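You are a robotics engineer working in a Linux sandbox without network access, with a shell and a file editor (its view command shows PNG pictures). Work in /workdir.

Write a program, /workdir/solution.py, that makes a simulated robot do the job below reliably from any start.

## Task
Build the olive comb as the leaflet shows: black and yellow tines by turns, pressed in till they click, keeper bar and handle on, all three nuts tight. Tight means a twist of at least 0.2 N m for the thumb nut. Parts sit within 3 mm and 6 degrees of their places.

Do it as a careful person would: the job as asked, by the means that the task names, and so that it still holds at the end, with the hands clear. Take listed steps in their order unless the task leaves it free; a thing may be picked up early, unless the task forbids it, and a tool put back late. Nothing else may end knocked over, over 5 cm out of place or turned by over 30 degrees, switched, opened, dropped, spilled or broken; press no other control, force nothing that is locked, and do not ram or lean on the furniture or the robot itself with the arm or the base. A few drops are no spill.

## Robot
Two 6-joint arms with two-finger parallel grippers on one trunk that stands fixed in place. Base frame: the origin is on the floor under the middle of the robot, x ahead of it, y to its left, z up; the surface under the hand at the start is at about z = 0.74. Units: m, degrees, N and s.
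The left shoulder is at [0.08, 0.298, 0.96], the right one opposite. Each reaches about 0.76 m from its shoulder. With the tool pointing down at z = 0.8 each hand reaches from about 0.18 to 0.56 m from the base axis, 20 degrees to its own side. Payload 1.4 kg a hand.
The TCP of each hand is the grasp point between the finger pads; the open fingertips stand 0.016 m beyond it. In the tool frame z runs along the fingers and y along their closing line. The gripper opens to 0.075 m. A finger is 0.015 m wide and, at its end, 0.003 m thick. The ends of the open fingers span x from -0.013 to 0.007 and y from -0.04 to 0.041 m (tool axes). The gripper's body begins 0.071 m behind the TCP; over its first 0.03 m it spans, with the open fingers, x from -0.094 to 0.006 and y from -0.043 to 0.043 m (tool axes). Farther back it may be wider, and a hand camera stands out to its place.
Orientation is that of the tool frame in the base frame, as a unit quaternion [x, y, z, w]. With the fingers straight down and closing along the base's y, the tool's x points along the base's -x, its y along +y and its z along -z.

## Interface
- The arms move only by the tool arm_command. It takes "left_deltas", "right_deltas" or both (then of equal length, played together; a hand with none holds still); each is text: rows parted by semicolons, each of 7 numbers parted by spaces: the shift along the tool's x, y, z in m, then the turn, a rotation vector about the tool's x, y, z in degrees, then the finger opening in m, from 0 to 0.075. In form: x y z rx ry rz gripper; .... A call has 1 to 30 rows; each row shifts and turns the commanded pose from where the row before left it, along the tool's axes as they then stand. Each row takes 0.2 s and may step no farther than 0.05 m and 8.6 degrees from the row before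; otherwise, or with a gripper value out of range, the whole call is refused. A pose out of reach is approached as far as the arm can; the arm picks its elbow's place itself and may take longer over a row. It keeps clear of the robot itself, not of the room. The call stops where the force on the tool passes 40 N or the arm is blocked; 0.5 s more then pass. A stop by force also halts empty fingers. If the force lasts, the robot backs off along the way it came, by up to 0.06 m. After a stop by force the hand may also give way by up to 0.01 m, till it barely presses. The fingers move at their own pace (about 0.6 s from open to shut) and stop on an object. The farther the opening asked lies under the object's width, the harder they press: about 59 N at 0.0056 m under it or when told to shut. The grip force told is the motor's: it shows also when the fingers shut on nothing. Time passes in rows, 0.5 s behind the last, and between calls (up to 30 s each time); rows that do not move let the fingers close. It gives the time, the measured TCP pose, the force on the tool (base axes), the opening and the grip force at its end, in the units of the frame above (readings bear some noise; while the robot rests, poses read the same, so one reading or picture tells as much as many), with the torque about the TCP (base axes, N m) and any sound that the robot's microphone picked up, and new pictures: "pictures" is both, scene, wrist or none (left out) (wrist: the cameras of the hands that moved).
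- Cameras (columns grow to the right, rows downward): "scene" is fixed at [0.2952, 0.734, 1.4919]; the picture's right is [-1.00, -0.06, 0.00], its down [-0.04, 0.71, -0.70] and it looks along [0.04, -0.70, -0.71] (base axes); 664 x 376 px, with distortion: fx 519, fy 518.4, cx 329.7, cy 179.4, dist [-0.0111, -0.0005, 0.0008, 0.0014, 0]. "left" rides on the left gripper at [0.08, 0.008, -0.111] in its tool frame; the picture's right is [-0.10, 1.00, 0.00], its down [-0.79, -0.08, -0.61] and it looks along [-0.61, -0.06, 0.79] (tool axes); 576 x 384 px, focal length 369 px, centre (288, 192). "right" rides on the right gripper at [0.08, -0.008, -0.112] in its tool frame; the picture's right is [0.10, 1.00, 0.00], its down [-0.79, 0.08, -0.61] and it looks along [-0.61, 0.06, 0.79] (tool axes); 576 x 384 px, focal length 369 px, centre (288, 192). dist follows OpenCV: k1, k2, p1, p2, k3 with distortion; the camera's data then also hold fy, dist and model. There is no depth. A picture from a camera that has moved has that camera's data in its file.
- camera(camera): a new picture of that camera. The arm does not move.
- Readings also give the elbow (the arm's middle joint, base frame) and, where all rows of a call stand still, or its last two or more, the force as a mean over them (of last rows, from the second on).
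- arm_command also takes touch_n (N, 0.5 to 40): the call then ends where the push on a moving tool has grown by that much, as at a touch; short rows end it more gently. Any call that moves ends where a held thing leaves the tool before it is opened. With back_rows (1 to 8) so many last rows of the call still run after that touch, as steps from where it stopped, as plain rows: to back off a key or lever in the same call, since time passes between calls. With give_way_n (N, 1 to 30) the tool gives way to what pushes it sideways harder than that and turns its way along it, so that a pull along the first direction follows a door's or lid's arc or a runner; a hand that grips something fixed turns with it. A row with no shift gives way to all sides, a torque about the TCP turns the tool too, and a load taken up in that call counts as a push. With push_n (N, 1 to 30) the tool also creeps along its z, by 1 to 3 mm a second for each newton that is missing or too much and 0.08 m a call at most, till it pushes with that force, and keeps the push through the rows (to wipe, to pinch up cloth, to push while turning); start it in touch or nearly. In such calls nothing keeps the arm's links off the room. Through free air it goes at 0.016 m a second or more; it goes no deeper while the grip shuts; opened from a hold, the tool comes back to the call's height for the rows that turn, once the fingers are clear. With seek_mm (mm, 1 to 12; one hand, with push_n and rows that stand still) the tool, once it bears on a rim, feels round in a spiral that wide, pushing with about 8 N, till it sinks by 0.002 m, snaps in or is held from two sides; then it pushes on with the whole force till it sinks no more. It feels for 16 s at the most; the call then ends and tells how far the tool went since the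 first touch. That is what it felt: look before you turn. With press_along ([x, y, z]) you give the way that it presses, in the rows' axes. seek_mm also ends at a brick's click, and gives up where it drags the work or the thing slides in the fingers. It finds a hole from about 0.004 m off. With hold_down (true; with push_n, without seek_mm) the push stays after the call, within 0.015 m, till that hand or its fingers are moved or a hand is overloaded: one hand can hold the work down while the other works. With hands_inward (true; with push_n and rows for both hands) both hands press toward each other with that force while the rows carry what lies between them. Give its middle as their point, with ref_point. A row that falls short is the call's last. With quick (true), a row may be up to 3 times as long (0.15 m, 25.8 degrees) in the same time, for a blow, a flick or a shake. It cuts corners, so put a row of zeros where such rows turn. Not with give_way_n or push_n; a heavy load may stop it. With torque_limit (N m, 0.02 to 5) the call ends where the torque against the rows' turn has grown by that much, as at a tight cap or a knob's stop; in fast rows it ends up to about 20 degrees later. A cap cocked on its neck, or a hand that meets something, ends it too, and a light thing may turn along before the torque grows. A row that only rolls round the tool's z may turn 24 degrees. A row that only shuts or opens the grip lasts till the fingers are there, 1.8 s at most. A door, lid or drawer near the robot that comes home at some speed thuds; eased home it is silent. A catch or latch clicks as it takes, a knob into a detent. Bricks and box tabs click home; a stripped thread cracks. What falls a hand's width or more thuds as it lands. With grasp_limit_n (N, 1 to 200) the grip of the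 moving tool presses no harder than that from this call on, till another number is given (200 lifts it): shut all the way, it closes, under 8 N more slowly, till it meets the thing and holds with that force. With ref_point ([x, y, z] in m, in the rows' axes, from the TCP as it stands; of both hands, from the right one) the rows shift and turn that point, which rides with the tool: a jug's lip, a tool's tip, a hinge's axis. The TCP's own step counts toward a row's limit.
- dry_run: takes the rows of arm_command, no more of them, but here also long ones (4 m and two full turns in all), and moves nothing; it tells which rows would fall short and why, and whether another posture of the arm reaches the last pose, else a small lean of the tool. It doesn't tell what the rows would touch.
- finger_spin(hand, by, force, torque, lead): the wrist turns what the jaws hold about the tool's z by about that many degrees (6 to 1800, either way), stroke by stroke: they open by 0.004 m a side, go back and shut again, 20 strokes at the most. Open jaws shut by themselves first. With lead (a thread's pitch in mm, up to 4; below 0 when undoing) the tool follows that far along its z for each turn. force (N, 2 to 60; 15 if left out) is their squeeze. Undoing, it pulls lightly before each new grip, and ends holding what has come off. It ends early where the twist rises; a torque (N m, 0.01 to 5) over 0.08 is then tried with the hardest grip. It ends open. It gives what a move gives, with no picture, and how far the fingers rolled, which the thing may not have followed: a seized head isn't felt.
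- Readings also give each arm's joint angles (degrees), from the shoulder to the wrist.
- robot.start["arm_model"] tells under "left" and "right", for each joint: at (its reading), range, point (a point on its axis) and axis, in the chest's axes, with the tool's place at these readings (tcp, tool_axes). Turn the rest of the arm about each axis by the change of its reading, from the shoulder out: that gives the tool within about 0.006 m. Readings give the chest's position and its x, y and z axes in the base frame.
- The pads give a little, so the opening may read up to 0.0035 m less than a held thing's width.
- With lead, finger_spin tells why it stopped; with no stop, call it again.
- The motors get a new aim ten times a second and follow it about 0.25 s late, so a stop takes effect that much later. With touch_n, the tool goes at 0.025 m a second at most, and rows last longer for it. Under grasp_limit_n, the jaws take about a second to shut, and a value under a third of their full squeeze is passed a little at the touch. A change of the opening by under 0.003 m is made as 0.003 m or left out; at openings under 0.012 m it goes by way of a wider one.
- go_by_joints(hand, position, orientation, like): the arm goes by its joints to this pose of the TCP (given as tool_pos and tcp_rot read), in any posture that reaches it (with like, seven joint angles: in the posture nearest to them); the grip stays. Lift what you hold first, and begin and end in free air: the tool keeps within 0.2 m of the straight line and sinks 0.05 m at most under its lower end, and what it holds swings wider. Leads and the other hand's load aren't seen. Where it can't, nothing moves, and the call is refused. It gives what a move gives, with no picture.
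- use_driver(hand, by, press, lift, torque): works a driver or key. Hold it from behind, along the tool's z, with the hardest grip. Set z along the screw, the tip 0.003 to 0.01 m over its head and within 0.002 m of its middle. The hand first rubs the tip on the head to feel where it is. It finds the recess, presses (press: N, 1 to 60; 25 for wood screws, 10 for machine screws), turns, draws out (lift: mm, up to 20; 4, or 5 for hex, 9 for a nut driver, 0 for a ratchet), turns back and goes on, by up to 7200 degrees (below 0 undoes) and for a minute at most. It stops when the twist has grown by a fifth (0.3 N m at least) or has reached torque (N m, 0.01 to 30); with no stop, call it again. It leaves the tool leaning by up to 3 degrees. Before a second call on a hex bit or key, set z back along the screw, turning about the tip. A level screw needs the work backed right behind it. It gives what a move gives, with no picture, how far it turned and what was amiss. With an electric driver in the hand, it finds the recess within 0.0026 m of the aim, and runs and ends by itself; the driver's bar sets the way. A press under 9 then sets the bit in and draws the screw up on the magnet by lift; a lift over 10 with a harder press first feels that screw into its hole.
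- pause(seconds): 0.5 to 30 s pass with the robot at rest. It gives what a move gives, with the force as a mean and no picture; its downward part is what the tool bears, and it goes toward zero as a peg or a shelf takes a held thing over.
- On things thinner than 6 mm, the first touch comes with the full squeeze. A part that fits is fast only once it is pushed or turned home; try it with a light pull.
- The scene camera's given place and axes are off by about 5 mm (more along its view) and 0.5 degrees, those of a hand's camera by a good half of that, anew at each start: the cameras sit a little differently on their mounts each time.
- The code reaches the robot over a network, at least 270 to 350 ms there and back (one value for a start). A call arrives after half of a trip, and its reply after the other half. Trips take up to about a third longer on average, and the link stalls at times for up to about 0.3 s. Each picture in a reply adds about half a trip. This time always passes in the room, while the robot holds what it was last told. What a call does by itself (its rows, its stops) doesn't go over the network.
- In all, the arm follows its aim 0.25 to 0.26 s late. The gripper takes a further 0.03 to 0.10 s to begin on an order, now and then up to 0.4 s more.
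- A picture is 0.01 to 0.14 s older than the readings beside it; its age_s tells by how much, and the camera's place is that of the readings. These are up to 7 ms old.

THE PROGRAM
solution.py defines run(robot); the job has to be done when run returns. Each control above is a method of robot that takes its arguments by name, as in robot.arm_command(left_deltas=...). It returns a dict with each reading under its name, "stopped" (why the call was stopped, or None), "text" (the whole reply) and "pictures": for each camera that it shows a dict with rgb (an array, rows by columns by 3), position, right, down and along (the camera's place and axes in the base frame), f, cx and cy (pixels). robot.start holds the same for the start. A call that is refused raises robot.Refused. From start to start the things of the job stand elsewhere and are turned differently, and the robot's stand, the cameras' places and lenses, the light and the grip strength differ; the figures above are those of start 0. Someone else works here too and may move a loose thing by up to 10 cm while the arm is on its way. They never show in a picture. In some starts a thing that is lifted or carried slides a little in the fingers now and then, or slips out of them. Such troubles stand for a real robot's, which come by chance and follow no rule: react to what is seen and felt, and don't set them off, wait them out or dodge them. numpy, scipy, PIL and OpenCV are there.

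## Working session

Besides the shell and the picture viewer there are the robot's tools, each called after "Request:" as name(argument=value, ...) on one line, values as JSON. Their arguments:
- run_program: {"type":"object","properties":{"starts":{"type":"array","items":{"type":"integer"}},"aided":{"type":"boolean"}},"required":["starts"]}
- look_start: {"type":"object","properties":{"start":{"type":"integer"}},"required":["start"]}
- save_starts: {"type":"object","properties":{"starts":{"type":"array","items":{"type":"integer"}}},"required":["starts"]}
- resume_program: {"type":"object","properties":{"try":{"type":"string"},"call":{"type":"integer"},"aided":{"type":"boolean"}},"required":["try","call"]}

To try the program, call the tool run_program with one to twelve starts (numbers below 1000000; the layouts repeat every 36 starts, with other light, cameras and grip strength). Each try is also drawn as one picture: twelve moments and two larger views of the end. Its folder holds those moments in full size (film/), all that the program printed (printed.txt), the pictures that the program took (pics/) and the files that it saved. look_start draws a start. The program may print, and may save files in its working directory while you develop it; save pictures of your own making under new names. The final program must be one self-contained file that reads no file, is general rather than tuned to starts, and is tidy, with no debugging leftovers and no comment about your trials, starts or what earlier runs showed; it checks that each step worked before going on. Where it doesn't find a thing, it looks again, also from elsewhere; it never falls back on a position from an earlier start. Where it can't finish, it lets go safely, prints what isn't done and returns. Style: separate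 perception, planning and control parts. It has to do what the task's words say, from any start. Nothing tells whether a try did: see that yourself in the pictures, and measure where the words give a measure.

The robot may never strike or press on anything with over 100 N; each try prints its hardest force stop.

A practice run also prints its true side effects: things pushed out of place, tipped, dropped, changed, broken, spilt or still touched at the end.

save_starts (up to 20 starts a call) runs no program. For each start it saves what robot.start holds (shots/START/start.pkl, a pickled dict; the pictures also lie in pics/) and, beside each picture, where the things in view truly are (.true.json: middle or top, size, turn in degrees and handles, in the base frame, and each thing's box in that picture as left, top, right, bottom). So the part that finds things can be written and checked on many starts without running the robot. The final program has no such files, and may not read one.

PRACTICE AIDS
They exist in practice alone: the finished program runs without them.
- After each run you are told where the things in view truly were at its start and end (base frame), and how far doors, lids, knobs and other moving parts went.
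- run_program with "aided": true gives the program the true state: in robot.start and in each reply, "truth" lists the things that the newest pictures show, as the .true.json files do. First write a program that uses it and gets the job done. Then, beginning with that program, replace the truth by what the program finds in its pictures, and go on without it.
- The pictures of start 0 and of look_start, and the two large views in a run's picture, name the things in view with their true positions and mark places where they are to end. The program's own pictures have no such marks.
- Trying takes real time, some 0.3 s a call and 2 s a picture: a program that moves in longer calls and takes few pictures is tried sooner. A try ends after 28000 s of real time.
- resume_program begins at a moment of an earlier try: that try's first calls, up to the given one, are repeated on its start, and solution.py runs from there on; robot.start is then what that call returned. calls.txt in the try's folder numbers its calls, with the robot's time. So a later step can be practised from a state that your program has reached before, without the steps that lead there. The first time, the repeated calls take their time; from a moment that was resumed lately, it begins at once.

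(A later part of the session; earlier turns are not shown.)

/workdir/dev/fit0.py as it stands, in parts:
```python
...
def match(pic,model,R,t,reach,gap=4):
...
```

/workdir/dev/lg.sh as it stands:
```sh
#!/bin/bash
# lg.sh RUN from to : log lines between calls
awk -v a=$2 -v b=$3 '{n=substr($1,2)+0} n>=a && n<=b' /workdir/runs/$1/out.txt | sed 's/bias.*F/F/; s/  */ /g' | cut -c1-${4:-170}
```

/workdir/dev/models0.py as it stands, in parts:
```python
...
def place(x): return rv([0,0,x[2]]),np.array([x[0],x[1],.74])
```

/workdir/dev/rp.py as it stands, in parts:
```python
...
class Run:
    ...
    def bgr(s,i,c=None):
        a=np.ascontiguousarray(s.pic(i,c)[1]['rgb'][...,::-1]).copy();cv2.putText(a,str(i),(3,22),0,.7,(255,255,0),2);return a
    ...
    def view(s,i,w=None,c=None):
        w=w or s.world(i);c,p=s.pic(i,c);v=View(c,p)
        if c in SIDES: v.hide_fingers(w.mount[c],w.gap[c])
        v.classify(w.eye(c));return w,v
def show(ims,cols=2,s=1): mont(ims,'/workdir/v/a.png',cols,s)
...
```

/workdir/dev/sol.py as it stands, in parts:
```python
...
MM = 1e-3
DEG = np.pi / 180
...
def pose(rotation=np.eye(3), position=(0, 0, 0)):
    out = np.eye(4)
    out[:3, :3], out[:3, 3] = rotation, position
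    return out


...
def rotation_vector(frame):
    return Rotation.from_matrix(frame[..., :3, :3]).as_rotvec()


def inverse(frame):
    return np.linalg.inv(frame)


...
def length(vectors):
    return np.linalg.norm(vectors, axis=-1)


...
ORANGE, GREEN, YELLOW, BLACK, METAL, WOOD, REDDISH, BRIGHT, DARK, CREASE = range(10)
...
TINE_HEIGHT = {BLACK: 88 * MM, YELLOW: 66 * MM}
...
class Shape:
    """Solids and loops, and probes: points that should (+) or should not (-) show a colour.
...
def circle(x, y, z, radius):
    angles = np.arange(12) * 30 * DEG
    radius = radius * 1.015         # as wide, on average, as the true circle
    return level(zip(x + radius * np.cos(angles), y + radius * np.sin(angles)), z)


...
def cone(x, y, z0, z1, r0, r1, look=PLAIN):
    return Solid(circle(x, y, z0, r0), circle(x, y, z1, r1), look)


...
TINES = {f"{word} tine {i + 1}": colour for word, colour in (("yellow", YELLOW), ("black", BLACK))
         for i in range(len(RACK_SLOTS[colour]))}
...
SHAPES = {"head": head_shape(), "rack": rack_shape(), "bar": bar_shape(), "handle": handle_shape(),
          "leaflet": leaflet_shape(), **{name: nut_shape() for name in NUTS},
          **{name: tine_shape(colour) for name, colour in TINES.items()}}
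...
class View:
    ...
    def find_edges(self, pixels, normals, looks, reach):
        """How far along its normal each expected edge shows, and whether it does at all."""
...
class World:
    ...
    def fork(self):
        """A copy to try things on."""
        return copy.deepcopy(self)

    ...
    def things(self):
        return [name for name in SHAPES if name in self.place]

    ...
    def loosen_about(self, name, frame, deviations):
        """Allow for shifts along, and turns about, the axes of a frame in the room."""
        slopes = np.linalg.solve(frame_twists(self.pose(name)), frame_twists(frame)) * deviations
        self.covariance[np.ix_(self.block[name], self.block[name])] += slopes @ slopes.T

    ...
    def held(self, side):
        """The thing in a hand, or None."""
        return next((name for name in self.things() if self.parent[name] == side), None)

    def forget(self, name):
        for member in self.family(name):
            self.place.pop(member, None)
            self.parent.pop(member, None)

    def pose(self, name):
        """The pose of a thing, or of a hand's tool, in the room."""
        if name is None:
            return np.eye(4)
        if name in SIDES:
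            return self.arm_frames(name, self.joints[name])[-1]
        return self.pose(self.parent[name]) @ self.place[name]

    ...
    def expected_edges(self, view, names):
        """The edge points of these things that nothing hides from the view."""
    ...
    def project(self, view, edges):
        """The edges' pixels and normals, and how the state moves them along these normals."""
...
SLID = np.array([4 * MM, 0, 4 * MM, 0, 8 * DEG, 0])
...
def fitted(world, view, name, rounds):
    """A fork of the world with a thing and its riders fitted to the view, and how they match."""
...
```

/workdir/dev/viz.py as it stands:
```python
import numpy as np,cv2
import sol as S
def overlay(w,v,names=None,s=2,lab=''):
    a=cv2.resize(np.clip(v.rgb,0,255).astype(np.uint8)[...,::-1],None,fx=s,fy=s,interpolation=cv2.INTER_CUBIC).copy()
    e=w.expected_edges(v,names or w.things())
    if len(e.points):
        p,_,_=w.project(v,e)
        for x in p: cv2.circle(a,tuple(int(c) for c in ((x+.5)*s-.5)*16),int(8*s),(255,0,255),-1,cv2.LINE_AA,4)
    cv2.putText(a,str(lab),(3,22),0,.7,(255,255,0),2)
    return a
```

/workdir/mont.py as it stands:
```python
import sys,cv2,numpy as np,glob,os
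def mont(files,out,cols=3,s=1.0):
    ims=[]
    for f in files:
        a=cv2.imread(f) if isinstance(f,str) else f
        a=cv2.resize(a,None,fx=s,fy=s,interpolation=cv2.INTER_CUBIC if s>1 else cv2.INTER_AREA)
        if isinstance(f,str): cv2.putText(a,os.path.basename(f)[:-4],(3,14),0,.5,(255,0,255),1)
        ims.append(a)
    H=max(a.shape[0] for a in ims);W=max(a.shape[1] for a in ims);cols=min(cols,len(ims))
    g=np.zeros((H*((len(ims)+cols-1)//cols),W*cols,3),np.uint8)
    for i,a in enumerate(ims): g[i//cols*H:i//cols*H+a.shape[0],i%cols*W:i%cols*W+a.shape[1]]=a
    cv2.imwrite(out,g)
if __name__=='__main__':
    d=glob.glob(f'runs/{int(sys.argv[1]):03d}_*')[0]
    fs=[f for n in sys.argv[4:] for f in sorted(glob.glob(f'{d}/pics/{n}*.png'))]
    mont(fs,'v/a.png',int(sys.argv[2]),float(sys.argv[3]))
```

View /workdir/runs/015_start39/film.png

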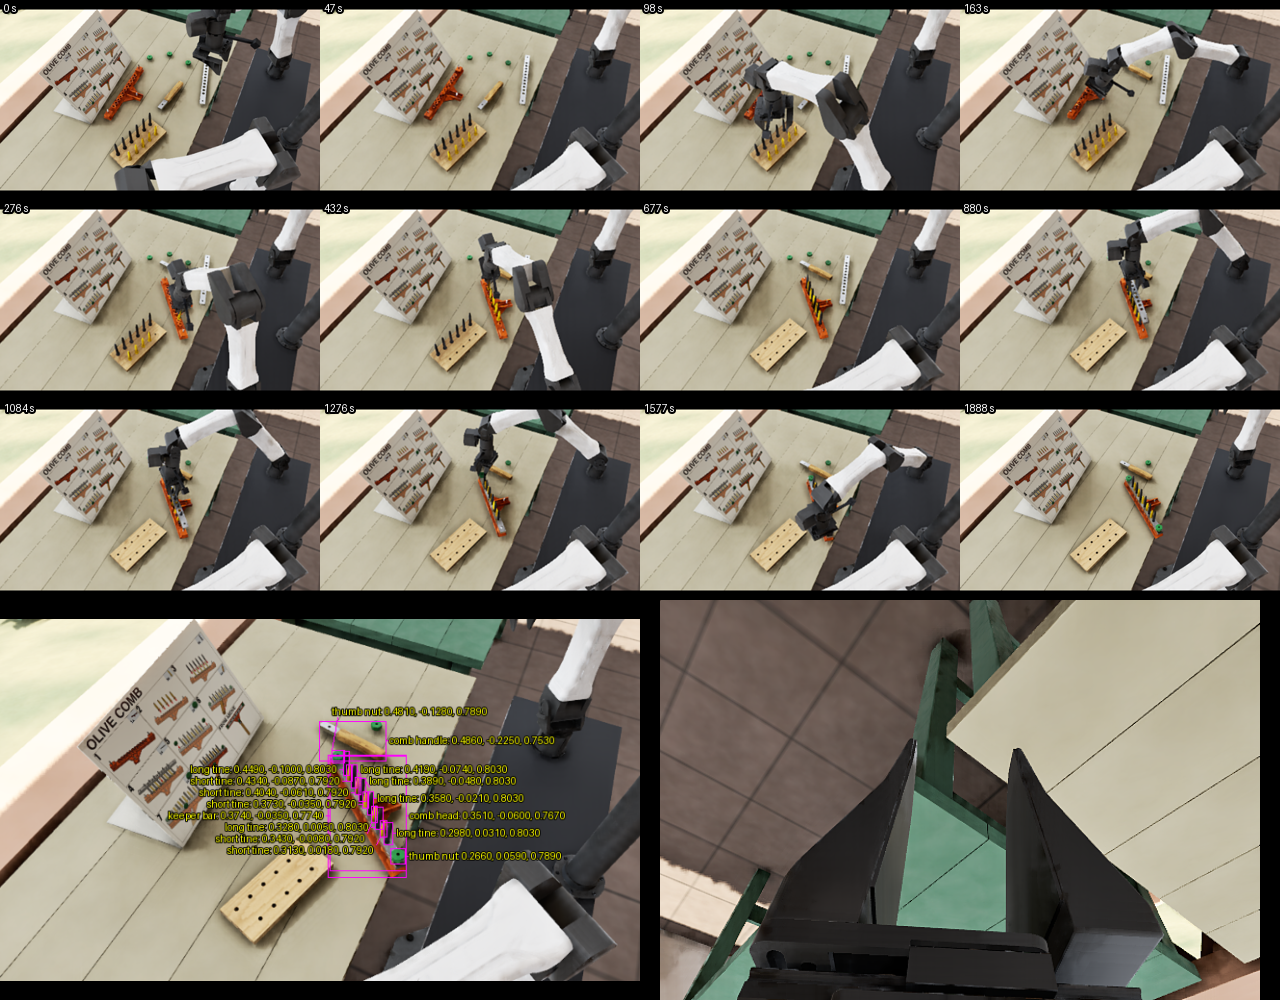

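```bash
cd /workdir && dev/lg.sh 015_start36 124 140 150; echo; dev/lg.sh 015_start40 88 97 150
```

```text
[124 324] track left rack True 449/486 [-0.5 0.6 0. ] [-0. 0. 0.1] arm [ 0.9 -0.7 -0.8]
[125 327] > insert head (0.000 0.000 0) 0.0110 0.0065
[126 334] travel l [387. 120. 875.] lean 14 miss [0.3 2.4 2.2] F [-0.9, 0.9, 0.8] gap 8.7
[127 334] track left yellow tine 3 True 30/46 33/42 [ 2. -0. -2.1] [-0. -6.9 -0. ] arm [0. 0. 0.]
[127 334] track left head True 510/577 [ 2.5 0.8 -0. ] [-0. 0. 0.1] arm [-1.2 0.1 0.2]
[128 338] travel l [403. 113. 824.] lean 7 miss [-0.2 -0. -0. ] F [0.6, 0.5, 0.8] gap 8.7
[129 338] track left yellow tine 3 True 27/42 30/39 [-0.9 0.1 1. ] [ 0.1 -2.4 -0. ] arm [0. 0. 0.]
[129 338] track left head True 650/718 [-0.7 0.1 -0. ] [ 0. 0. -0.1] arm [ 0.2 -0.1 0.8]
[130 342] glide l [405. 112. 823.] lean 5 miss [ 1.9 -0.4 -0.5] F [-4.6, 3.2, -0.7] gap 8.7
[131 343] glide l [405. 112. 823.] lean 5 miss [-1.1 0.3 -0.6] F [2.2, -2.7, 0.0] gap 8.7
[132 344] glide l [405. 112. 823.] lean 5 miss [-0. 0.3 -0.1] F [-2.6, 2.2, -1.6] gap 8.7
[133 347] glide l [405. 112. 806.] lean 5 miss [ 0.9 -0.4 2.5] F [0.3, 0.7, 1.6] gap 8.7
[133 347] > press left [0.4 0.11 0.77] 22
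[134 350] > press left [0.4 0.12 0.77] 29
[135 354] > press left [0.4 0.12 0.76] 36
[136 358] TROUBLE the yellow tine 3 does not click ['fit']
[136 358] SNAP trouble136
[136 358] > put_back
[136 358] > insert rack (0.000 -0.024 0) 0.0110 0.0050
[137 365] travel l [281. 265. 869.] lean 5 miss [ 0.3 -0.2 -1. ] F [-0.2, -0.5, -0.2] gap 8.7
[138 365] track left yellow tine 3 True 17/41 33/42 [0.5 0. 2.6] [-0. 2.8 -0. ] arm [0. 0. 0.]
[138 365] track left rack True 276/290 [-0. 0. 0.] [ 0. -0. 0.1] arm [-0.1 -0. -0.3]
[139 369] travel l [282. 262. 812.] lean 8 miss [-0.6 0.9 -0.7] F [-0.3, -0.2, 3.4] gap 8.7
[140 369] track left yellow tine 3 True 31/35 [-0.1 0. 0.3] [ 0. 0.6 -0. ] arm [0. 0. 0.]
[140 369] track left rack True 389/413 [0.2 0.1 0. ] [-0. -0. -0.] arm [ 0.3 0.1 -0.3]

[88 236] glide l [385. 8. 820.] lean 22 miss [0.5 0.3 0.2] F [2.5, -2.2, -0.4] gap 8.8
[89 238] glide l [385. 8. 803.] lean 22 miss [ 2. -0.9 10.9] F [2.0, -0.6, 6.9] gap 8.8
[90 240] glide l [385. 8. 820.] lean 22 miss [1.3 0.1 1. ] F [1.2, -0.7, -0.8] gap 8.8
[91 240] track left yellow tine 5 True 30/46 36/47 [ 1.4 -0. -1.1] [-0. -6.3 -0. ] arm [0. 0. 0.]
[91 240] track left head True 274/322 [0.1 0.2 0. ] [ 0. 0. -0.] arm [-0.1 -0.1 -0.5]
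[92 244] glide l [388. 6. 821.] lean 16 miss [-0.4 0.2 0.3] F [-1.4, 1.9, 0.4] gap 8.8
[93 246] glide l [388. 6. 804.] lean 16 miss [ 0.1 -1. 1.8] F [-1.3, 1.0, 0.8] gap 8.8
[93 246] > press left [0.39 0.01 0.77] 22
[94 250] > press left [0.39 0.01 0.76] 29
[95 254] > press left [0.39 0.01 0.77] 36
[96 257] TROUBLE the yellow tine 5 does not click ['fit']
[96 257] SNAP trouble96
[96 257] > put_back
[96 257] > insert rack (0.072 -0.024 0) 0.0110 0.0050
[97 261] travel l [442. 154. 866.] lean 16 miss [-1.2 0.1 1.7] F [2.1, -1.5, -0.6] gap 8.8
```

```bash
cd /workdir && cat dev/rp.py; grep -h "track .* tine" runs/015_*/out.txt | awk '{for(i=1;i<=NF;i++) if($i ~ /^[0-9]+\/[0-9]+$/) n++; print $5, $8, n; n=0}' | sort | uniq -c
```

```text
import pickle,glob,zlib,sys,os,numpy as np,cv2,json
sys.path.insert(0,'/workdir');sys.path.insert(0,'/workdir/dev')
from mont import mont
from sol import *
import sol as S
from viz import overlay
np.set_printoptions(precision=2,suppress=True,linewidth=200)
class U(pickle.Unpickler):
    def find_class(s,m,n): return getattr(S,n) if m in('solution','__main__','solx') else super().find_class(m,n)
def loads(b):
    import io;return U(io.BytesIO(b)).load()
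class Run:
    def __init__(s,run):
        s.d=sorted(glob.glob(f'/workdir/runs/{run}*'))[0] if not os.path.isdir(f'/workdir/runs/{run}') else f'/workdir/runs/{run}';s.L=pickle.load(open(s.d+'/log.pkl','rb'))
        s.P=[i for i,(n,k,r) in enumerate(s.L) if r.get('pictures')]
    def pic(s,i,c=None):
        r=s.L[i][2];c=c or list(r['pictures'])[0];p=dict(r['pictures'][c])
        if p['rgb'] is None: p['rgb']=cv2.imread(sorted(glob.glob(f'{s.d}/pics/*_{c}.png'),key=lambda f:int(os.path.basename(f).split('_')[0]))[-sum(1 for k in s.P if k>=i and c in s.L[k][2]['pictures'])])[...,::-1]
        return c,p
    def bgr(s,i,c=None):
        a=np.ascontiguousarray(s.pic(i,c)[1]['rgb'][...,::-1]).copy();cv2.putText(a,str(i),(3,22),0,.7,(255,255,0),2);return a
    def world(s,i):
        w=World.__new__(World);w.__dict__.update(loads(zlib.decompress(s.L[i][2]['world'])));s.read(w,i);return w
    def read(s,w,i):
        a=Arms.__new__(Arms);a.world=w
        while 'left_tool_pos' not in s.L[i][2]: i-=1
        a.take_readings(s.L[i][2])
    def view(s,i,w=None,c=None):
        w=w or s.world(i);c,p=s.pic(i,c);v=View(c,p)
        if c in SIDES: v.hide_fingers(w.mount[c],w.gap[c])
        v.classify(w.eye(c));return w,v
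def show(ims,cols=2,s=1): mont(ims,'/workdir/v/a.png',cols,s)
if __name__=='__main__':
    R=Run(sys.argv[1]);print(R.P);show([R.bgr(int(i)) for i in sys.argv[4:]],int(sys.argv[2]),float(sys.argv[3]))
def snap(run,label):
    n,b=pickle.load(open(f'/workdir/runs/{run}/snaps.pkl','rb'))[label];w,a,j=loads(zlib.decompress(b))[:3];W=World.__new__(World);W.__dict__.update(w);return W,a,j
      3 black None 2
     93 black True 1
     45 black True 2
     20 yellow True 1
    115 yellow True 2
```

```bash
cd /workdir && cat dev/viz.py; grep -h "track .* tine" runs/015_*/out.txt | python3 -c "
import sys,re,numpy as np
D={'yellow':[],'black':[]}
for l in sys.stdin:
    c=l.split()[4];m=re.findall(r'(\d+)/(\d+)',l);v=re.findall(r'\[([^\]]*)\]',l)
    D[c].append([int(m[0][0])/max(1,int(m[0][1])),int(m[0][1]),float(v[2].split()[1]),*map(float,v[1].split())])
np.set_printoptions(precision=2,suppress=True)
for c,d in D.items(): print(c);print(np.percentile(d,[0,5,25,50,75,95,100],axis=0).T)
"
cd dev; python - <<'E'
from rp import *
ims=[]
for run,i in (('015_start36',127),('015_start36',129),('015_start40',91),('015_start40',86)):
    R=Run(run)
    if i not in R.P: i=max(p for p in R.P if p<i)
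    w,v=R.view(i);n=w.held(v.camera);e=w.expected_edges(v,[n]);px,nm,_=w.project(v,e)
    c=px.mean(0).astype(int);a=R.bgr(i);x0,y0=c[0]-55,max(0,c[1]-60)
    b=cv2.resize(a[y0:y0+120,x0:x0+110],None,fx=4,fy=4,interpolation=cv2.INTER_CUBIC)
    off,f=v.find_edges(px,nm,e.looks,np.full(len(px),3.))
    for p,k,o in zip(px,f,off): cv2.circle(b,tuple(((p-[x0,y0]+.5)*4).astype(int)),2,(0,255,0) if k and abs(o)<1.5 else (255,0,255),-1)
    ims.append(b)
show(ims,4,1)
E
```

```text
import numpy as np,cv2
import sol as S
def overlay(w,v,names=None,s=2,lab=''):
    a=cv2.resize(np.clip(v.rgb,0,255).astype(np.uint8)[...,::-1],None,fx=s,fy=s,interpolation=cv2.INTER_CUBIC).copy()
    e=w.expected_edges(v,names or w.things())
    if len(e.points):
        p,_,_=w.project(v,e)
        for x in p: cv2.circle(a,tuple(int(c) for c in ((x+.5)*s-.5)*16),int(8*s),(255,0,255),-1,cv2.LINE_AA,4)
    cv2.putText(a,str(lab),(3,22),0,.7,(255,255,0),2)
    return a
yellow
[[ 0.4   0.62  0.68  0.73  0.8   0.94  1.  ]
 [30.   34.   43.   48.   51.   57.   64.  ]
 [-6.9  -4.73 -2.85 -0.5   0.    0.6   4.  ]
 [-1.5  -0.5  -0.2   0.    0.75  1.93  2.6 ]
 [-0.2  -0.13  0.    0.    0.    0.1   0.2 ]
 [-2.1  -1.13 -0.25  0.1   0.3   0.83  3.3 ]]
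black
[[ 0.4   0.62  0.81  0.87  0.91  0.94  0.98]
 [17.   25.   37.   55.   70.   78.   82.  ]
 [-3.2  -1.7  -0.4  -0.1   0.    0.1   3.5 ]
 [-3.4  -0.2   0.    0.1   0.4   0.8   3.9 ]
 [-0.3  -0.2  -0.1   0.    0.    0.1   0.2 ]
 [-1.1  -0.3  -0.1   0.    0.1   0.8   5.2 ]]
```

View /workdir/v/a.png

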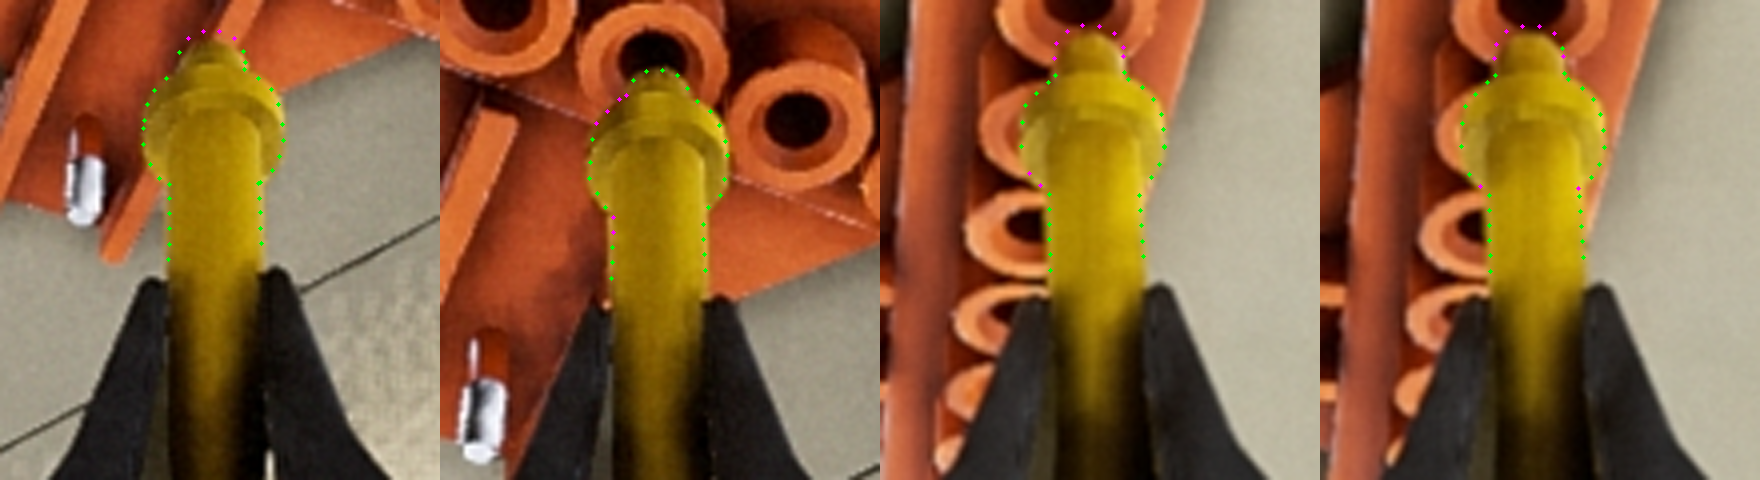

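```bash
cd /workdir && grep "track .* black tine" runs/015_*/out.txt | python3 -c "
import sys,re,numpy as np
for l in sys.stdin:
    v=re.findall(r'\[([^\]]*)\]',l)
    if abs(float(v[2].split()[1]))>1.6 or max(abs(float(x)) for x in v[1].split())>1.3 or 'None' in l: print(re.sub(' +',' ',l[9:16]+l[24:l.index('arm')]))
"; grep -h "track .* \(nut .\|bar\|handle\) " runs/015_*/out.txt | awk '{print $5, ($5=="nut")?$7:$6}' | sort | uniq -c
```

```text
start36:[322 852] track left black tine 3 True 59/73 68/72 [ 0.5 -0.2 -0.3] [-0.2 -1.8 -0. ] 
start36:[325 859] track left black tine 3 None 26/45 25/46 [0. 0. 0.] [-0. -0. -0.] 
start38:[142 371] track right black tine 6 True 62/73 70/72 [-0.1 0.2 0.3] [ 0.2 -2.9 0. ] 
start38:[160 418] track left black tine 5 None 9/20 11/22 [-0. -0. 0.] [ 0. -0. 0.] 
start38:[175 451] track left black tine 4 True 30/55 46/51 [ 1.1 -0.1 2.5] [-0.1 -1. -0. ] 
start41:[196 490] track left black tine 4 True 39/48 44/48 [ 0.6 -0.2 -0.3] [-0.1 -1.7 -0. ] 
start41:[218 538] track left black tine 1 True 52/64 60/62 [ 0.4 -0. 0.1] [-0. -2.4 -0. ] 
start43:[189 498] track left black tine 4 True 40/72 65/66 [ 0.6 -0.1 5.2] [-0.1 -2.1 -0. ] 
start43:[206 542] track left black tine 3 True 26/34 29/34 [ 0.2 -0. -0.2] [-0. -2.5 -0. ] 
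start44:[175 429] track left black tine 6 True 45/53 51/53 [ 0.9 -0.2 1.4] [-0.2 -1.4 -0. ] 
start44:[179 437] track left black tine 6 True 30/39 34/39 [-3.4 0. 1.1] [-0. 3.5 0. ] 
start44:[197 466] track left black tine 6 True 24/34 32/33 [ 3.9 -0. 0.9] [-0. -3.2 -0. ] 
start45:[193 489] track left black tine 4 True 45/62 58/62 [ 0.1 -0.1 2.2] [-0.1 -1.1 -0. ] 
start47:[200 525] track left black tine 3 None 13/24 10/22 [-0. -0. 0.] [-0. -0. -0.] 
start47:[237 631] track left black tine 1 True 31/45 34/44 [ 0.6 0. -0.5] [ 0. -2.2 -0. ] 
     76 bar True
      1 handle False
      5 handle None
    117 handle True
      4 nut False
    201 nut True
```

```bash
cd /workdir/dev; cat > held.py <<'E'
from rp import *
def crop(run,i,n=None,sz=60,sc=3):
    R=Run(run)
    if i not in R.P: i=max(p for p in R.P if p<i)
    w,v=R.view(i);n=n or w.held(v.camera);e=w.expected_edges(v,[n]);px,nm,_=w.project(v,e)
    c=px.mean(0).astype(int) if len(px) else (288,192);a=R.bgr(i);x0,y0=np.clip(c[0]-sz,0,576-2*sz),np.clip(c[1]-sz,0,384-2*sz)
    b=cv2.resize(a[y0:y0+2*sz,x0:x0+2*sz],None,fx=sc,fy=sc,interpolation=cv2.INTER_CUBIC)
    if len(px):
      off,f=v.find_edges(px,nm,e.looks,np.full(len(px),3.))
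      for p,k,o in zip(px,f,off): cv2.circle(b,tuple(((p-[x0,y0]+.5)*sc).astype(int)),2,(0,255,0) if k and abs(o)<1.5 else (255,0,255),-1)
    cv2.putText(b,f'{run[-2:]}:{i}',(3,22),0,.7,(255,255,0),2)
    return b
E
python - <<'E'
from held import *
show([crop('015_start%d'%s,i) for s,i in ((43,189),(43,191),(38,175),(44,175),(44,179),(44,197),(45,193),(38,142),(38,160),(47,200))],5,1)
E
cd ..; dev/lg.sh 015_start43 183 192 150; grep -E "track .* (nut .|handle) (False|None)" runs/015_*/out.txt | cut -c10-90
```

```text
[183 488] travel l [454. 190. 815.] lean 30 miss [-0.3 -1.8 0.9] F [0.1, -0.3, 0.2] gap 25.2
[184 488] track left rack True 425/435 [ 0.1 -0. -0. ] [ 0. -0. -0.1] arm [0. 0.3 0.2]
[185 490] glide l [454. 190. 815.] lean 30 miss [-0.4 1.5 -1.3] F [-1.7, 0.6, 0.1] gap 25.2
[186 492] glide l [454. 190. 815.] lean 30 miss [0.2 0.3 0.9] F [-0.2, 1.0, -0.6] gap 25.2
[187 493] > insert head (-0.020 0.000 0) 0.0110 0.0065
[188 498] travel l [413. -57. 913.] lean 30 miss [ 1.7 3. -1.4] F [4.6, -3.9, -0.9] gap 9.0
[189 498] track left black tine 4 True 40/72 65/66 [ 0.6 -0.1 5.2] [-0.1 -2.1 -0. ] arm [0. 0. 0.]
[189 498] track left head True 106/129 108/132 [-0.9 0. 0. ] [ 0. -0. -0.1] arm [-0.2 0.1 -0.4]
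[190 504] travel l [448. -86. 834.] lean 28 miss [ 0.1 -2.1 1.8] F [0.7, -0.8, 1.0] gap 9.0
[191 505] glide l [448. -86. 834.] lean 28 miss [-0.7 0.3 -1.8] F [-0.3, -1.0, -3.1] gap 9.0
[192 505] track left black tine 4 True 16/25 16/24 [-0.1 -0. 0.1] [-0. -0.4 0. ] arm [0. 0. 0.]
[192 505] track left head True 225/267 232/267 [ 0.9 -0.7 0. ] [-0. -0. 0.2] arm [-0.4 -0.9 -0.8]
start37/out.txt:[270 644]   track right nut 2 False 0/64 4/64 [0. 0. 0.] [-0.  0.
start37/out.txt:[619 1459]   track right handle None 83/140 85/139 [0. 0. 0.] [-0
start38/out.txt:[494 1283]   track right handle None 75/139 85/147 [ 0. -0.  0.] 
start40/out.txt:[309 782]   track right nut 3 False 0/64 0/64 [-0.  0.  0.] [-0. 
start41/out.txt:[537 1350]   track left handle None 50/145 85/163 [ 0. -0. -0.] [
start43/out.txt:[401 1045]   track right nut 1 False 1/52 2/52 [0. 0. 0.] [ 0. -0
start43/out.txt:[553 1452]   track right handle None 42/139 82/149 [ 0. -0.  0.] 
start44/out.txt:[601 1501]   track right handle False 0/146 4/110 [-0. -0.  0.] [
start44/out.txt:[732 1762]   track right handle None 54/127 54/127 [0. 0. 0.] [0.
start44/out.txt:[760 1832]   track right nut 3 False 0/62 7/61 [ 0. -0.  0.] [-0.
```

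View /workdir/v/a.png

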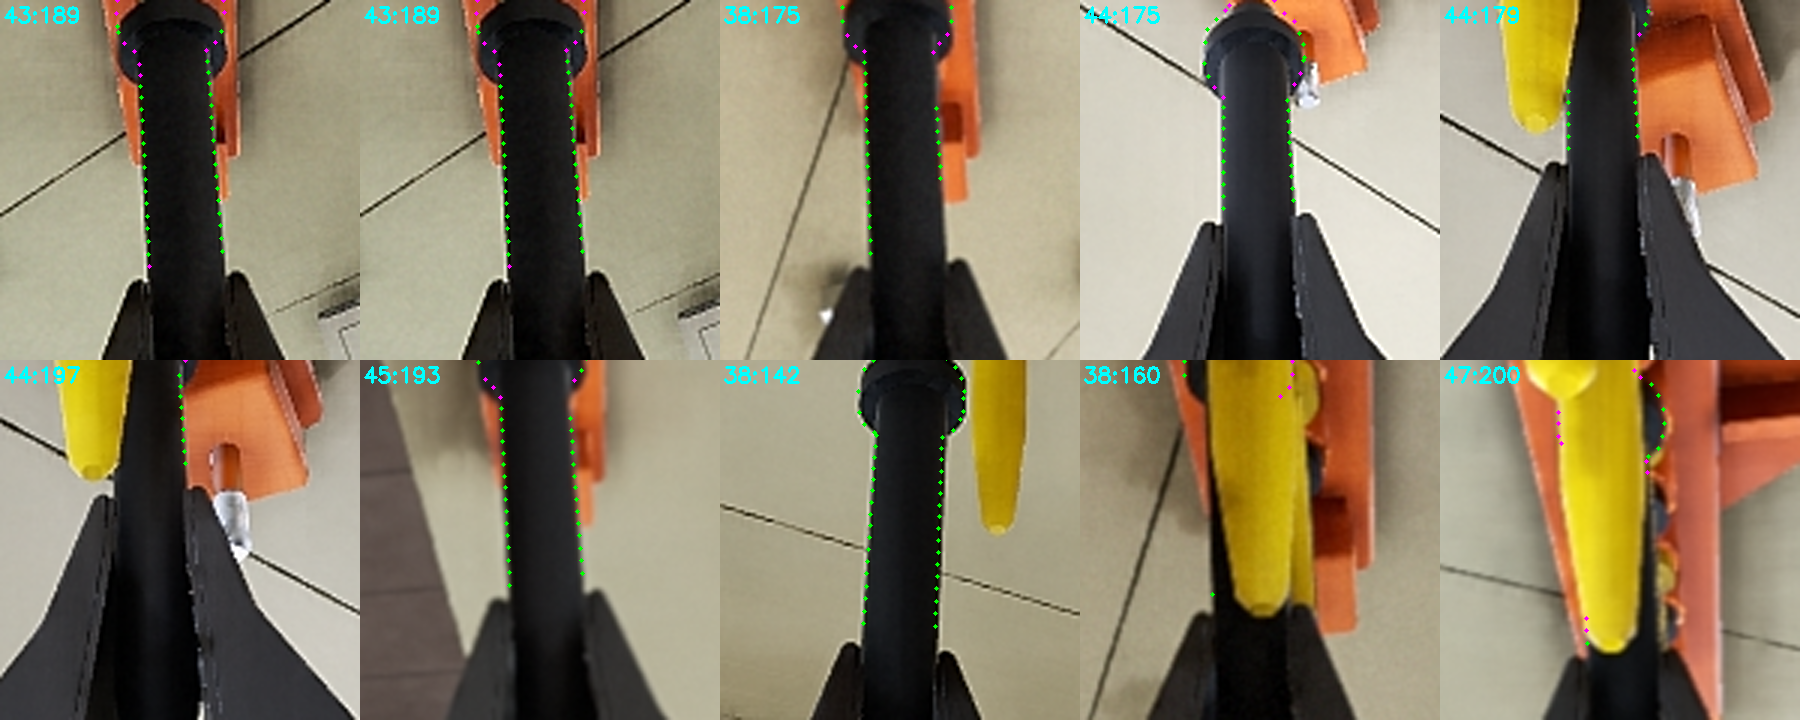

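```bash
cd /workdir/dev; export OMP_NUM_THREADS=1; cat > t_tine.py <<'E'
from rp import *
import re
def cases(pref='015',pat=r'\[(\d+) \d+\] +track \w+ (\w+ tine \d)'):
    out=[]
    for d in sorted(glob.glob(f'/workdir/runs/{pref}_*')):
        R=Run(os.path.basename(d));fresh=False
        for l in open(d+'/out.txt'):
            if '> take' in l: fresh=True
            m=re.match(pat,l)
            if m and fresh:
                w,v=R.view(int(m[1]))
                if w.held(v.camera)==m[2]:
                    fresh=False
                    for n in w.things():
                        if n!=m[2] and n in w.place: w.forget(n)
                    out.append((d[-2:],int(m[1]),m[2],w,v))
    return out
if __name__=='__main__':
    C=cases()
    def shape(col,p):
        top=TINE_HEIGHT[col]/MM
        return Shape([cone(0,0,-p['L'],-p['L']+p['ch'],p['rt'],p['rp'],col),cone(0,0,-p['L']+p['ch'],0,p['rp'],p['rp'],col),cone(0,0,0,p['h'],p['rc'],p['rc'],col),cone(0,0,p['h'],top-22,p['rs'],p['rs'],col),cone(0,0,top-22,top,p['rs'],2.3,col)])
    def ev(p,C):
        for n,c in TINES.items(): SHAPES[n]=shape(c,p)
        D={YELLOW:[],BLACK:[]};Z=[]
        for s,i,n,w,v in C:
            l=w.fork();l.loosen_about(n,w.pose(v.camera),SLID);t,m=fitted(l,v,n,3);d=inverse(w.place[n])@t.place[n]
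            t2,m2=fitted(w,v,n,2);e=t2.expected_edges(v,[n]);px,nm,_=t2.project(v,e);off,f=v.find_edges(px,nm,e.looks,np.full(len(px),3.))
            Z+=list(np.c_[e.points[:,2]/MM,length(e.points[:,:2])/MM,off,[TINES[n]]*len(f)][f])
            D[TINES[n]].append([m2.share,d[0,3]/MM,d[2,3]/MM,rotation_vector(d)[1]/DEG])
        for c,d in D.items(): print(c,'med',np.median(d,0),'mad',1.48*np.median(abs(d-np.median(d,0)),0))
        Z=np.array(Z)
        for c in D:
          z,r,o=Z[Z[:,3]==c,:3].T
          print(c,{k:round(float(np.median(o[m])),2) for k,m in dict(tip=z<-p['L']+.01,ch=(z>-p['L']+.01)&(z<-p['L']+p['ch']+.01),peg=(z>-p['L']+p['ch']+.01)&(z<-.01),cl=abs(z)<.01,cs=(z>.01)&(z<p['h']-.01),ct=(abs(z-p['h'])<.01)&(r>6),sh=(z>6)&(z<20),sh2=z>20).items() if m.any()})
    for p in eval(sys.argv[1]): print(p);ev(p,C[::2])
E
python t_tine.py "[dict(L=11,ch=1.5,rt=3.8,rp=3.8,h=4.3,rc=7.6,rs=4.7),dict(L=11,ch=2,rt=2.5,rp=3.8,h=4.3,rc=7.6,rs=4.7)]"
```

```text
{'L': 11, 'ch': 1.5, 'rt': 3.8, 'rp': 3.8, 'h': 4.3, 'rc': 7.6, 'rs': 4.7}
2 med [ 0.71  0.95 -0.26 -2.75] mad [0.06 0.78 0.57 1.38]
3 med [ 0.89  0.67 -0.08 -1.39] mad [0.04 0.45 0.45 0.96]
2 {'tip': -2.05, 'ch': -0.78, 'peg': -0.25, 'cl': -0.06, 'cs': -0.32, 'ct': 0.04, 'sh': 0.32, 'sh2': 0.12}
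3 {'tip': -2.36, 'ch': -0.66, 'peg': -0.34, 'cl': -0.11, 'cs': -0.19, 'ct': 0.11, 'sh': 0.36, 'sh2': 0.22}
{'L': 11, 'ch': 2, 'rt': 2.5, 'rp': 3.8, 'h': 4.3, 'rc': 7.6, 'rs': 4.7}
2 med [ 0.8   0.3  -0.12 -0.88] mad [0.05 0.99 0.99 0.64]
3 med [ 0.95  0.52 -0.16 -0.98] mad [0.04 0.39 0.46 0.49]
2 {'tip': -0.0, 'ch': -0.17, 'peg': -0.13, 'cl': -0.02, 'cs': -0.27, 'ct': -0.01, 'sh': 0.33, 'sh2': 0.09}
3 {'tip': -0.07, 'ch': -0.15, 'peg': -0.35, 'cl': -0.06, 'cs': -0.17, 'ct': 0.04, 'sh': 0.37, 'sh2': 0.22}
```

```bash
cd /workdir/dev; export OMP_NUM_THREADS=1; python t_tine.py "[dict(L=11,ch=2,rt=2.45,rp=3.7,h=4.3,rc=7.53,rs=4.82),dict(L=11,ch=2,rt=2.45,rp=3.7,h=4.0,rc=7.5,rs=4.85),dict(L=11,ch=3,rt=2.45,rp=3.7,h=4.3,rc=7.5,rs=4.8)]"
```

```text
{'L': 11, 'ch': 2, 'rt': 2.45, 'rp': 3.7, 'h': 4.3, 'rc': 7.53, 'rs': 4.82}
2 med [ 0.81  0.5  -0.29 -0.79] mad [0.05 0.91 1.12 0.92]
3 med [ 0.96  0.56 -0.31 -0.54] mad [0.02 0.47 0.47 0.5 ]
2 {'tip': -0.03, 'ch': -0.05, 'peg': -0.08, 'cl': 0.04, 'cs': -0.22, 'ct': 0.14, 'sh': 0.05, 'sh2': -0.08}
3 {'tip': -0.07, 'ch': -0.07, 'peg': -0.09, 'cl': 0.02, 'cs': -0.03, 'ct': 0.24, 'sh': 0.1, 'sh2': 0.0}
{'L': 11, 'ch': 2, 'rt': 2.45, 'rp': 3.7, 'h': 4.0, 'rc': 7.5, 'rs': 4.85}
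2 med [ 0.81  0.22 -0.17 -0.9 ] mad [0.06 1.06 1.2  0.82]
3 med [ 0.96  0.66 -0.31 -0.58] mad [0.03 0.5  0.48 0.38]
2 {'tip': -0.01, 'ch': -0.04, 'peg': -0.04, 'cl': 0.14, 'cs': -0.15, 'ct': 0.48, 'sh': -0.0, 'sh2': -0.13}
3 {'tip': -0.06, 'ch': -0.07, 'peg': -0.07, 'cl': 0.11, 'cs': 0.02, 'ct': 0.6, 'sh': 0.04, 'sh2': -0.05}
{'L': 11, 'ch': 3, 'rt': 2.45, 'rp': 3.7, 'h': 4.3, 'rc': 7.5, 'rs': 4.8}
2 med [ 0.81  0.06  0.05 -0.53] mad [0.05 0.93 1.14 1.13]
3 med [ 0.95  0.47 -0.26 -0.51] mad [0.03 0.49 0.46 0.52]
2 {'tip': -0.14, 'ch': 0.26, 'peg': -0.07, 'cl': 0.04, 'cs': -0.14, 'ct': 0.29, 'sh': 0.12, 'sh2': -0.08}
3 {'tip': -0.12, 'ch': 0.22, 'peg': -0.12, 'cl': -0.01, 'cs': -0.02, 'ct': 0.36, 'sh': 0.13, 'sh2': 0.03}
```

```bash
cd /workdir; dev/lg.sh 015_start37 540 566 140 | grep -v "glide r.*F \[.*gap 42"; cd dev; python - <<'E'
from rp import *
ims=[]
for run,I in (('015_start37',(548,551)),('015_start38',(494,496)),('015_start41',(537,)),('015_start43',(553,))):
  R=Run(run)
  for i in I:
    if i not in R.P: i=min(p for p in R.P if p>i)
    w,v=R.view(i);ims.append(overlay(w,v,None,1,f'{run[-2:]} {i}'))
show(ims,3,1)
E
```

```text
[540 1320] glide r [ 264. -140. 779.] lean 11 miss [-0.8 -0.7 8.7] F [-0.1, -0.4, 6.4] gap 25.7
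[541 1322] glide r [ 264. -140. 794.] lean 11 miss [-0.3 -0.4 0. ] F [0.0, -0.1, -2.7] gap 25.7
[542 1324] travel r [ 273. -135. 848.] lean 11 miss [-0.5 -0.7 0.4] F [-1.6, -1.3, -2.7] gap 25.7
[543 1324] track right handle True 90/100 [-0. 0.3 -0.3] [ 0.2 0. -0. ] arm [0. 0. 0.]
[543 1324] track right head True 117/139 111/133 [-0.4 -0.4 -0. ] [ 0. 0. -0.1] arm [ 0.2 -0.2 0.3]
[544 1329] travel r [ 263. -140. 794.] lean 11 miss [-0.2 0.1 -1.2] F [0.2, -1.2, 0.3] gap 25.7
[545 1329] track right handle True 80/100 89/97 [-0. 0.8 0. ] [1.6 0. 0. ] arm [0. 0. 0.]
[545 1329] track right head True 31/34 [-0.5 -0.2 -0. ] [-0. -0. -0.] arm [ 0.4 -0.5 0. ]
[546 1332] glide r [ 261. -140. 795.] lean 13 miss [ 1.3 -0.2 0.2] F [-0.8, -1.0, -0.2] gap 25.7
[547 1333] glide r [ 261. -140. 795.] lean 13 miss [0.8 0.4 0.4] F [-1.3, -1.0, -0.1] gap 25.7
[548 1334] glide r [ 261. -140. 795.] lean 13 miss [-1.3 -1.3 -0.5] F [0.6, 0.4, -1.3] gap 25.7
[549 1336] glide r [ 261. -140. 795.] lean 13 miss [-0.7 -0.7 -0.7] F [1.8, 1.0, -2.4] gap 25.7
[550 1337] glide r [ 261. -140. 795.] lean 13 miss [0. 0.5 0.7] F [-0.3, 0.4, -2.2] gap 25.7
[551 1339] glide r [ 261. -140. 780.] lean 13 miss [-0.3 0.2 8.4] F [-1.9, -2.4, 4.5] gap 25.7
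[552 1341] glide r [ 261. -140. 795.] lean 13 miss [0.7 0.6 0.1] F [0.2, 0.5, -2.0] gap 25.7
[553 1341] track right handle True 85/100 [-0. 0.1 -0. ] [0.2 0. 0. ] arm [0. 0. 0.]
[553 1341] track right head None 25/27 [-0. 0. 0.] [-0. -0. 0.] arm [0. 0. 0.]
[554 1343] glide r [ 263. -141. 795.] lean 13 miss [-0.1 1.4 0.4] F [-1.6, -0.6, 0.1] gap 25.7
[555 1344] glide r [ 263. -141. 795.] lean 13 miss [-0.4 -0.1 -0.5] F [0.0, 0.7, -1.3] gap 25.7
[556 1346] glide r [ 263. -141. 780.] lean 13 miss [-1.2 -0.4 8.4] F [-0.9, -1.6, 4.1] gap 25.7
[557 1348] glide r [ 263. -141. 795.] lean 13 miss [ 0.4 -0.1 0.2] F [-1.1, -0.7, -2.6] gap 25.7
[558 1348] track right handle True 84/100 85/98 [0. 0. 0.] [0.2 0. 0. ] arm [0. 0. 0.]
[558 1348] track right head None 27/32 27/33 [-0. 0. 0.] [-0. -0. 0.] arm [0. 0. 0.]
[559 1351] glide r [ 262. -139. 795.] lean 13 miss [ 1.2 -0.2 0.9] F [-1.6, -2.1, -0.9] gap 25.7
[560 1352] glide r [ 262. -139. 795.] lean 13 miss [-1.1 -0.7 -0.7] F [-0.3, -1.5, -3.0] gap 25.7
[561 1353] glide r [ 262. -139. 795.] lean 13 miss [0.3 0.2 0.7] F [-4.2, -3.5, -1.2] gap 25.7
[562 1355] glide r [ 262. -139. 780.] lean 13 miss [-1.3 -0.1 8.3] F [-0.9, -0.6, 3.4] gap 25.7
[563 1357] glide r [ 262. -139. 795.] lean 13 miss [-0.2 0. -0.3] F [-0.7, 0.1, -2.5] gap 25.7
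[564 1357] track right handle True 87/100 [ 0. 0.1 -0. ] [ 0. 0. -0.] arm [0. 0. 0.]
[564 1357] track right head None 21/24 [-0. 0. 0.] [-0. -0. 0.] arm [0. 0. 0.]
[565 1359] glide r [ 262. -141. 795.] lean 13 miss [-1.1 -0.1 1.3] F [-1.5, -1.0, -1.5] gap 25.7
[566 1360] glide r [ 262. -141. 795.] lean 13 miss [-0.7 0.1 -0.6] F [2.5, 3.2, -2.2] gap 25.7
```

View /workdir/v/a.png

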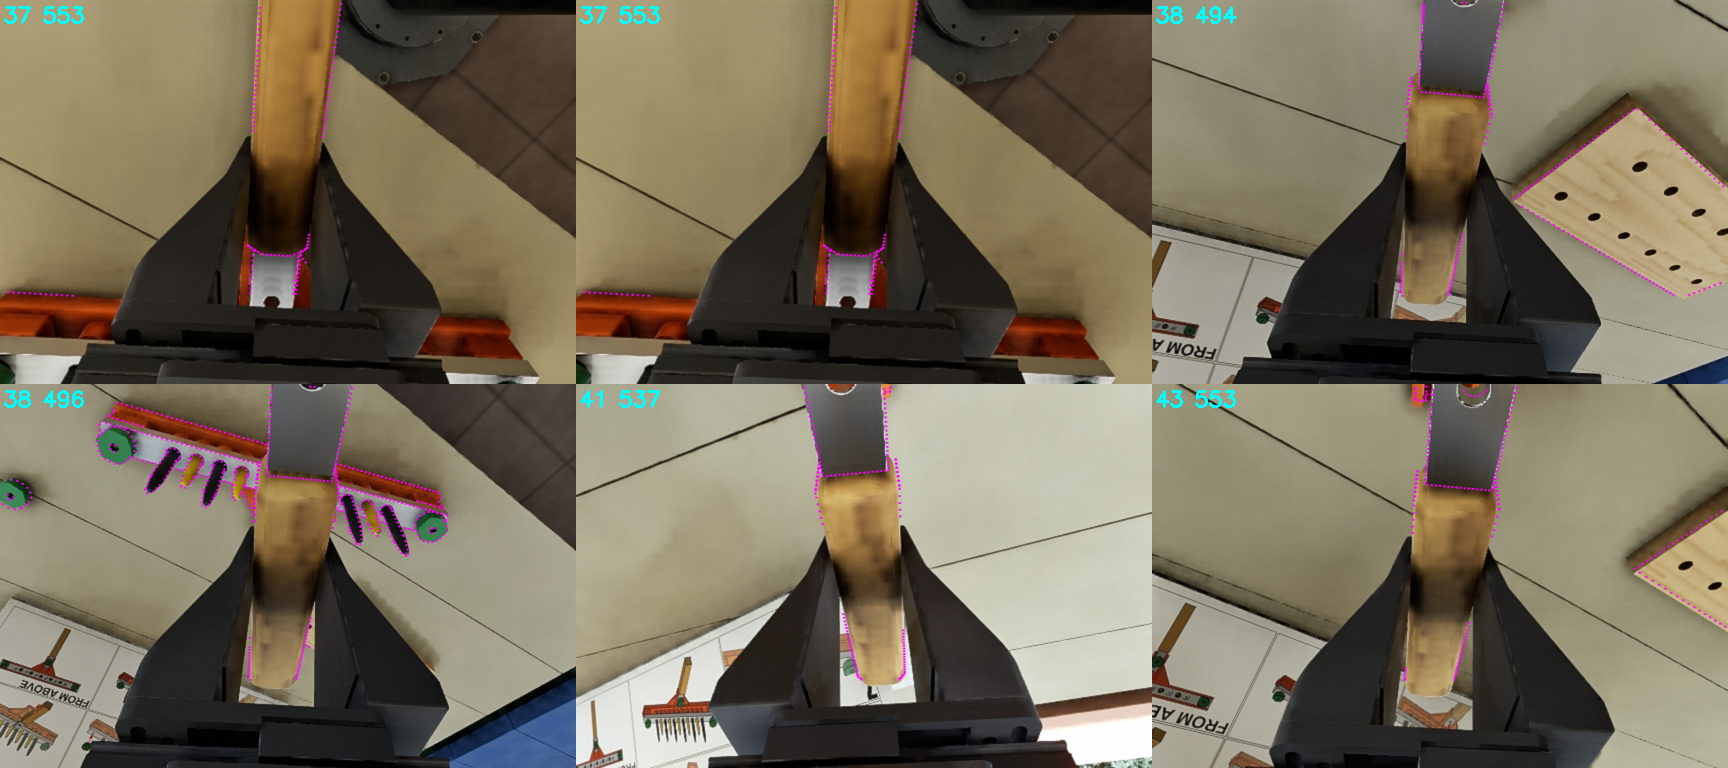

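```bash
cd /workdir; grep -l seek_mm dev/*.py runs/*/calls.txt | head
```

```text
(no output)
```

```bash
cd /workdir; python3 - <<'E'
import glob,re
# pecks per insertion
for d in sorted(glob.glob('runs/015_*')):
    out=[];name=None;cur=None
    for l in open(d+'/out.txt'):
        m=re.search(r'> take (\w+)',l)
        if m: name=m[1]
        if '> insert head' in l: cur=[name,0,0];out.append(cur)
        elif cur and re.search(r'track \w+ head',l): cur[1]+=1
        elif cur and 'travel' in l: cur[2]+=1
        elif '>' in l or 'TROUBLE' in l: 
            if cur and 'TROUBLE' in l: cur[0]='!'+cur[0]
            cur=None
    print(d[-2:],' '.join('%s%d'%(n[:3] if n[-1] not in 'wk' else n[0:1+(n[0]=='!')],a-t//2) for n,a,t in out))
E
```

```text
36 y1 y1 y1 y1 y1 y1 y1 y1 y1 b1 b1 b1 b1 b1 b1 bar1 nut2 nut1
37 y1 y1 y1 y1 y1 b1 b1 b1 b2 b1 b1 bar1 nut1 nut1 !ha16 han9 nut1
38 y1 y1 y1 y1 y1 b1 b1 b1 b1 b1 b1 bar1 nut1 nut1 han1
39 y1 y1 y1 y1 y1 y1 b1 b1 b1 b1 b2 b1 !ba16 bar1 nut1 nut1
40 y2 y1 y1 y1 y1 y1 b1 b1 b1 b1 b1 b1 bar1 nut1 nut1 !ha16 han9 nut1
41 y1 y1 y1 y1 y1 b1 b1 b1 b2 b1 b1 bar1 nut1 nut1 han1
42 
43 y1 y1 y1 y1 y1 b1 b1 b1 b1 b2 b1 bar1 nut1 nut1 han1 !ha0
44 y1 y1 y1 y1 y1 b4 b1 b1 b1 b1 b1 bar1 nut1 nut1 !ha16 han1 nut1
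45 y1 y1 y1 y1 y1 b1 b1 b1 b1 b1 b1 bar1 nut3 nut1
46 y1 y1 y1 y1 y1 b1 b1 b2 b1 b1 b1 bar1 nut1 nut2
47 y1 y1 y1 y1 y1 b1 b1 b1 b1 b1 !b1 b1 bar1 nut4 nut0 nut12 nut0 !nu16 nut4 nut0 nut0
```

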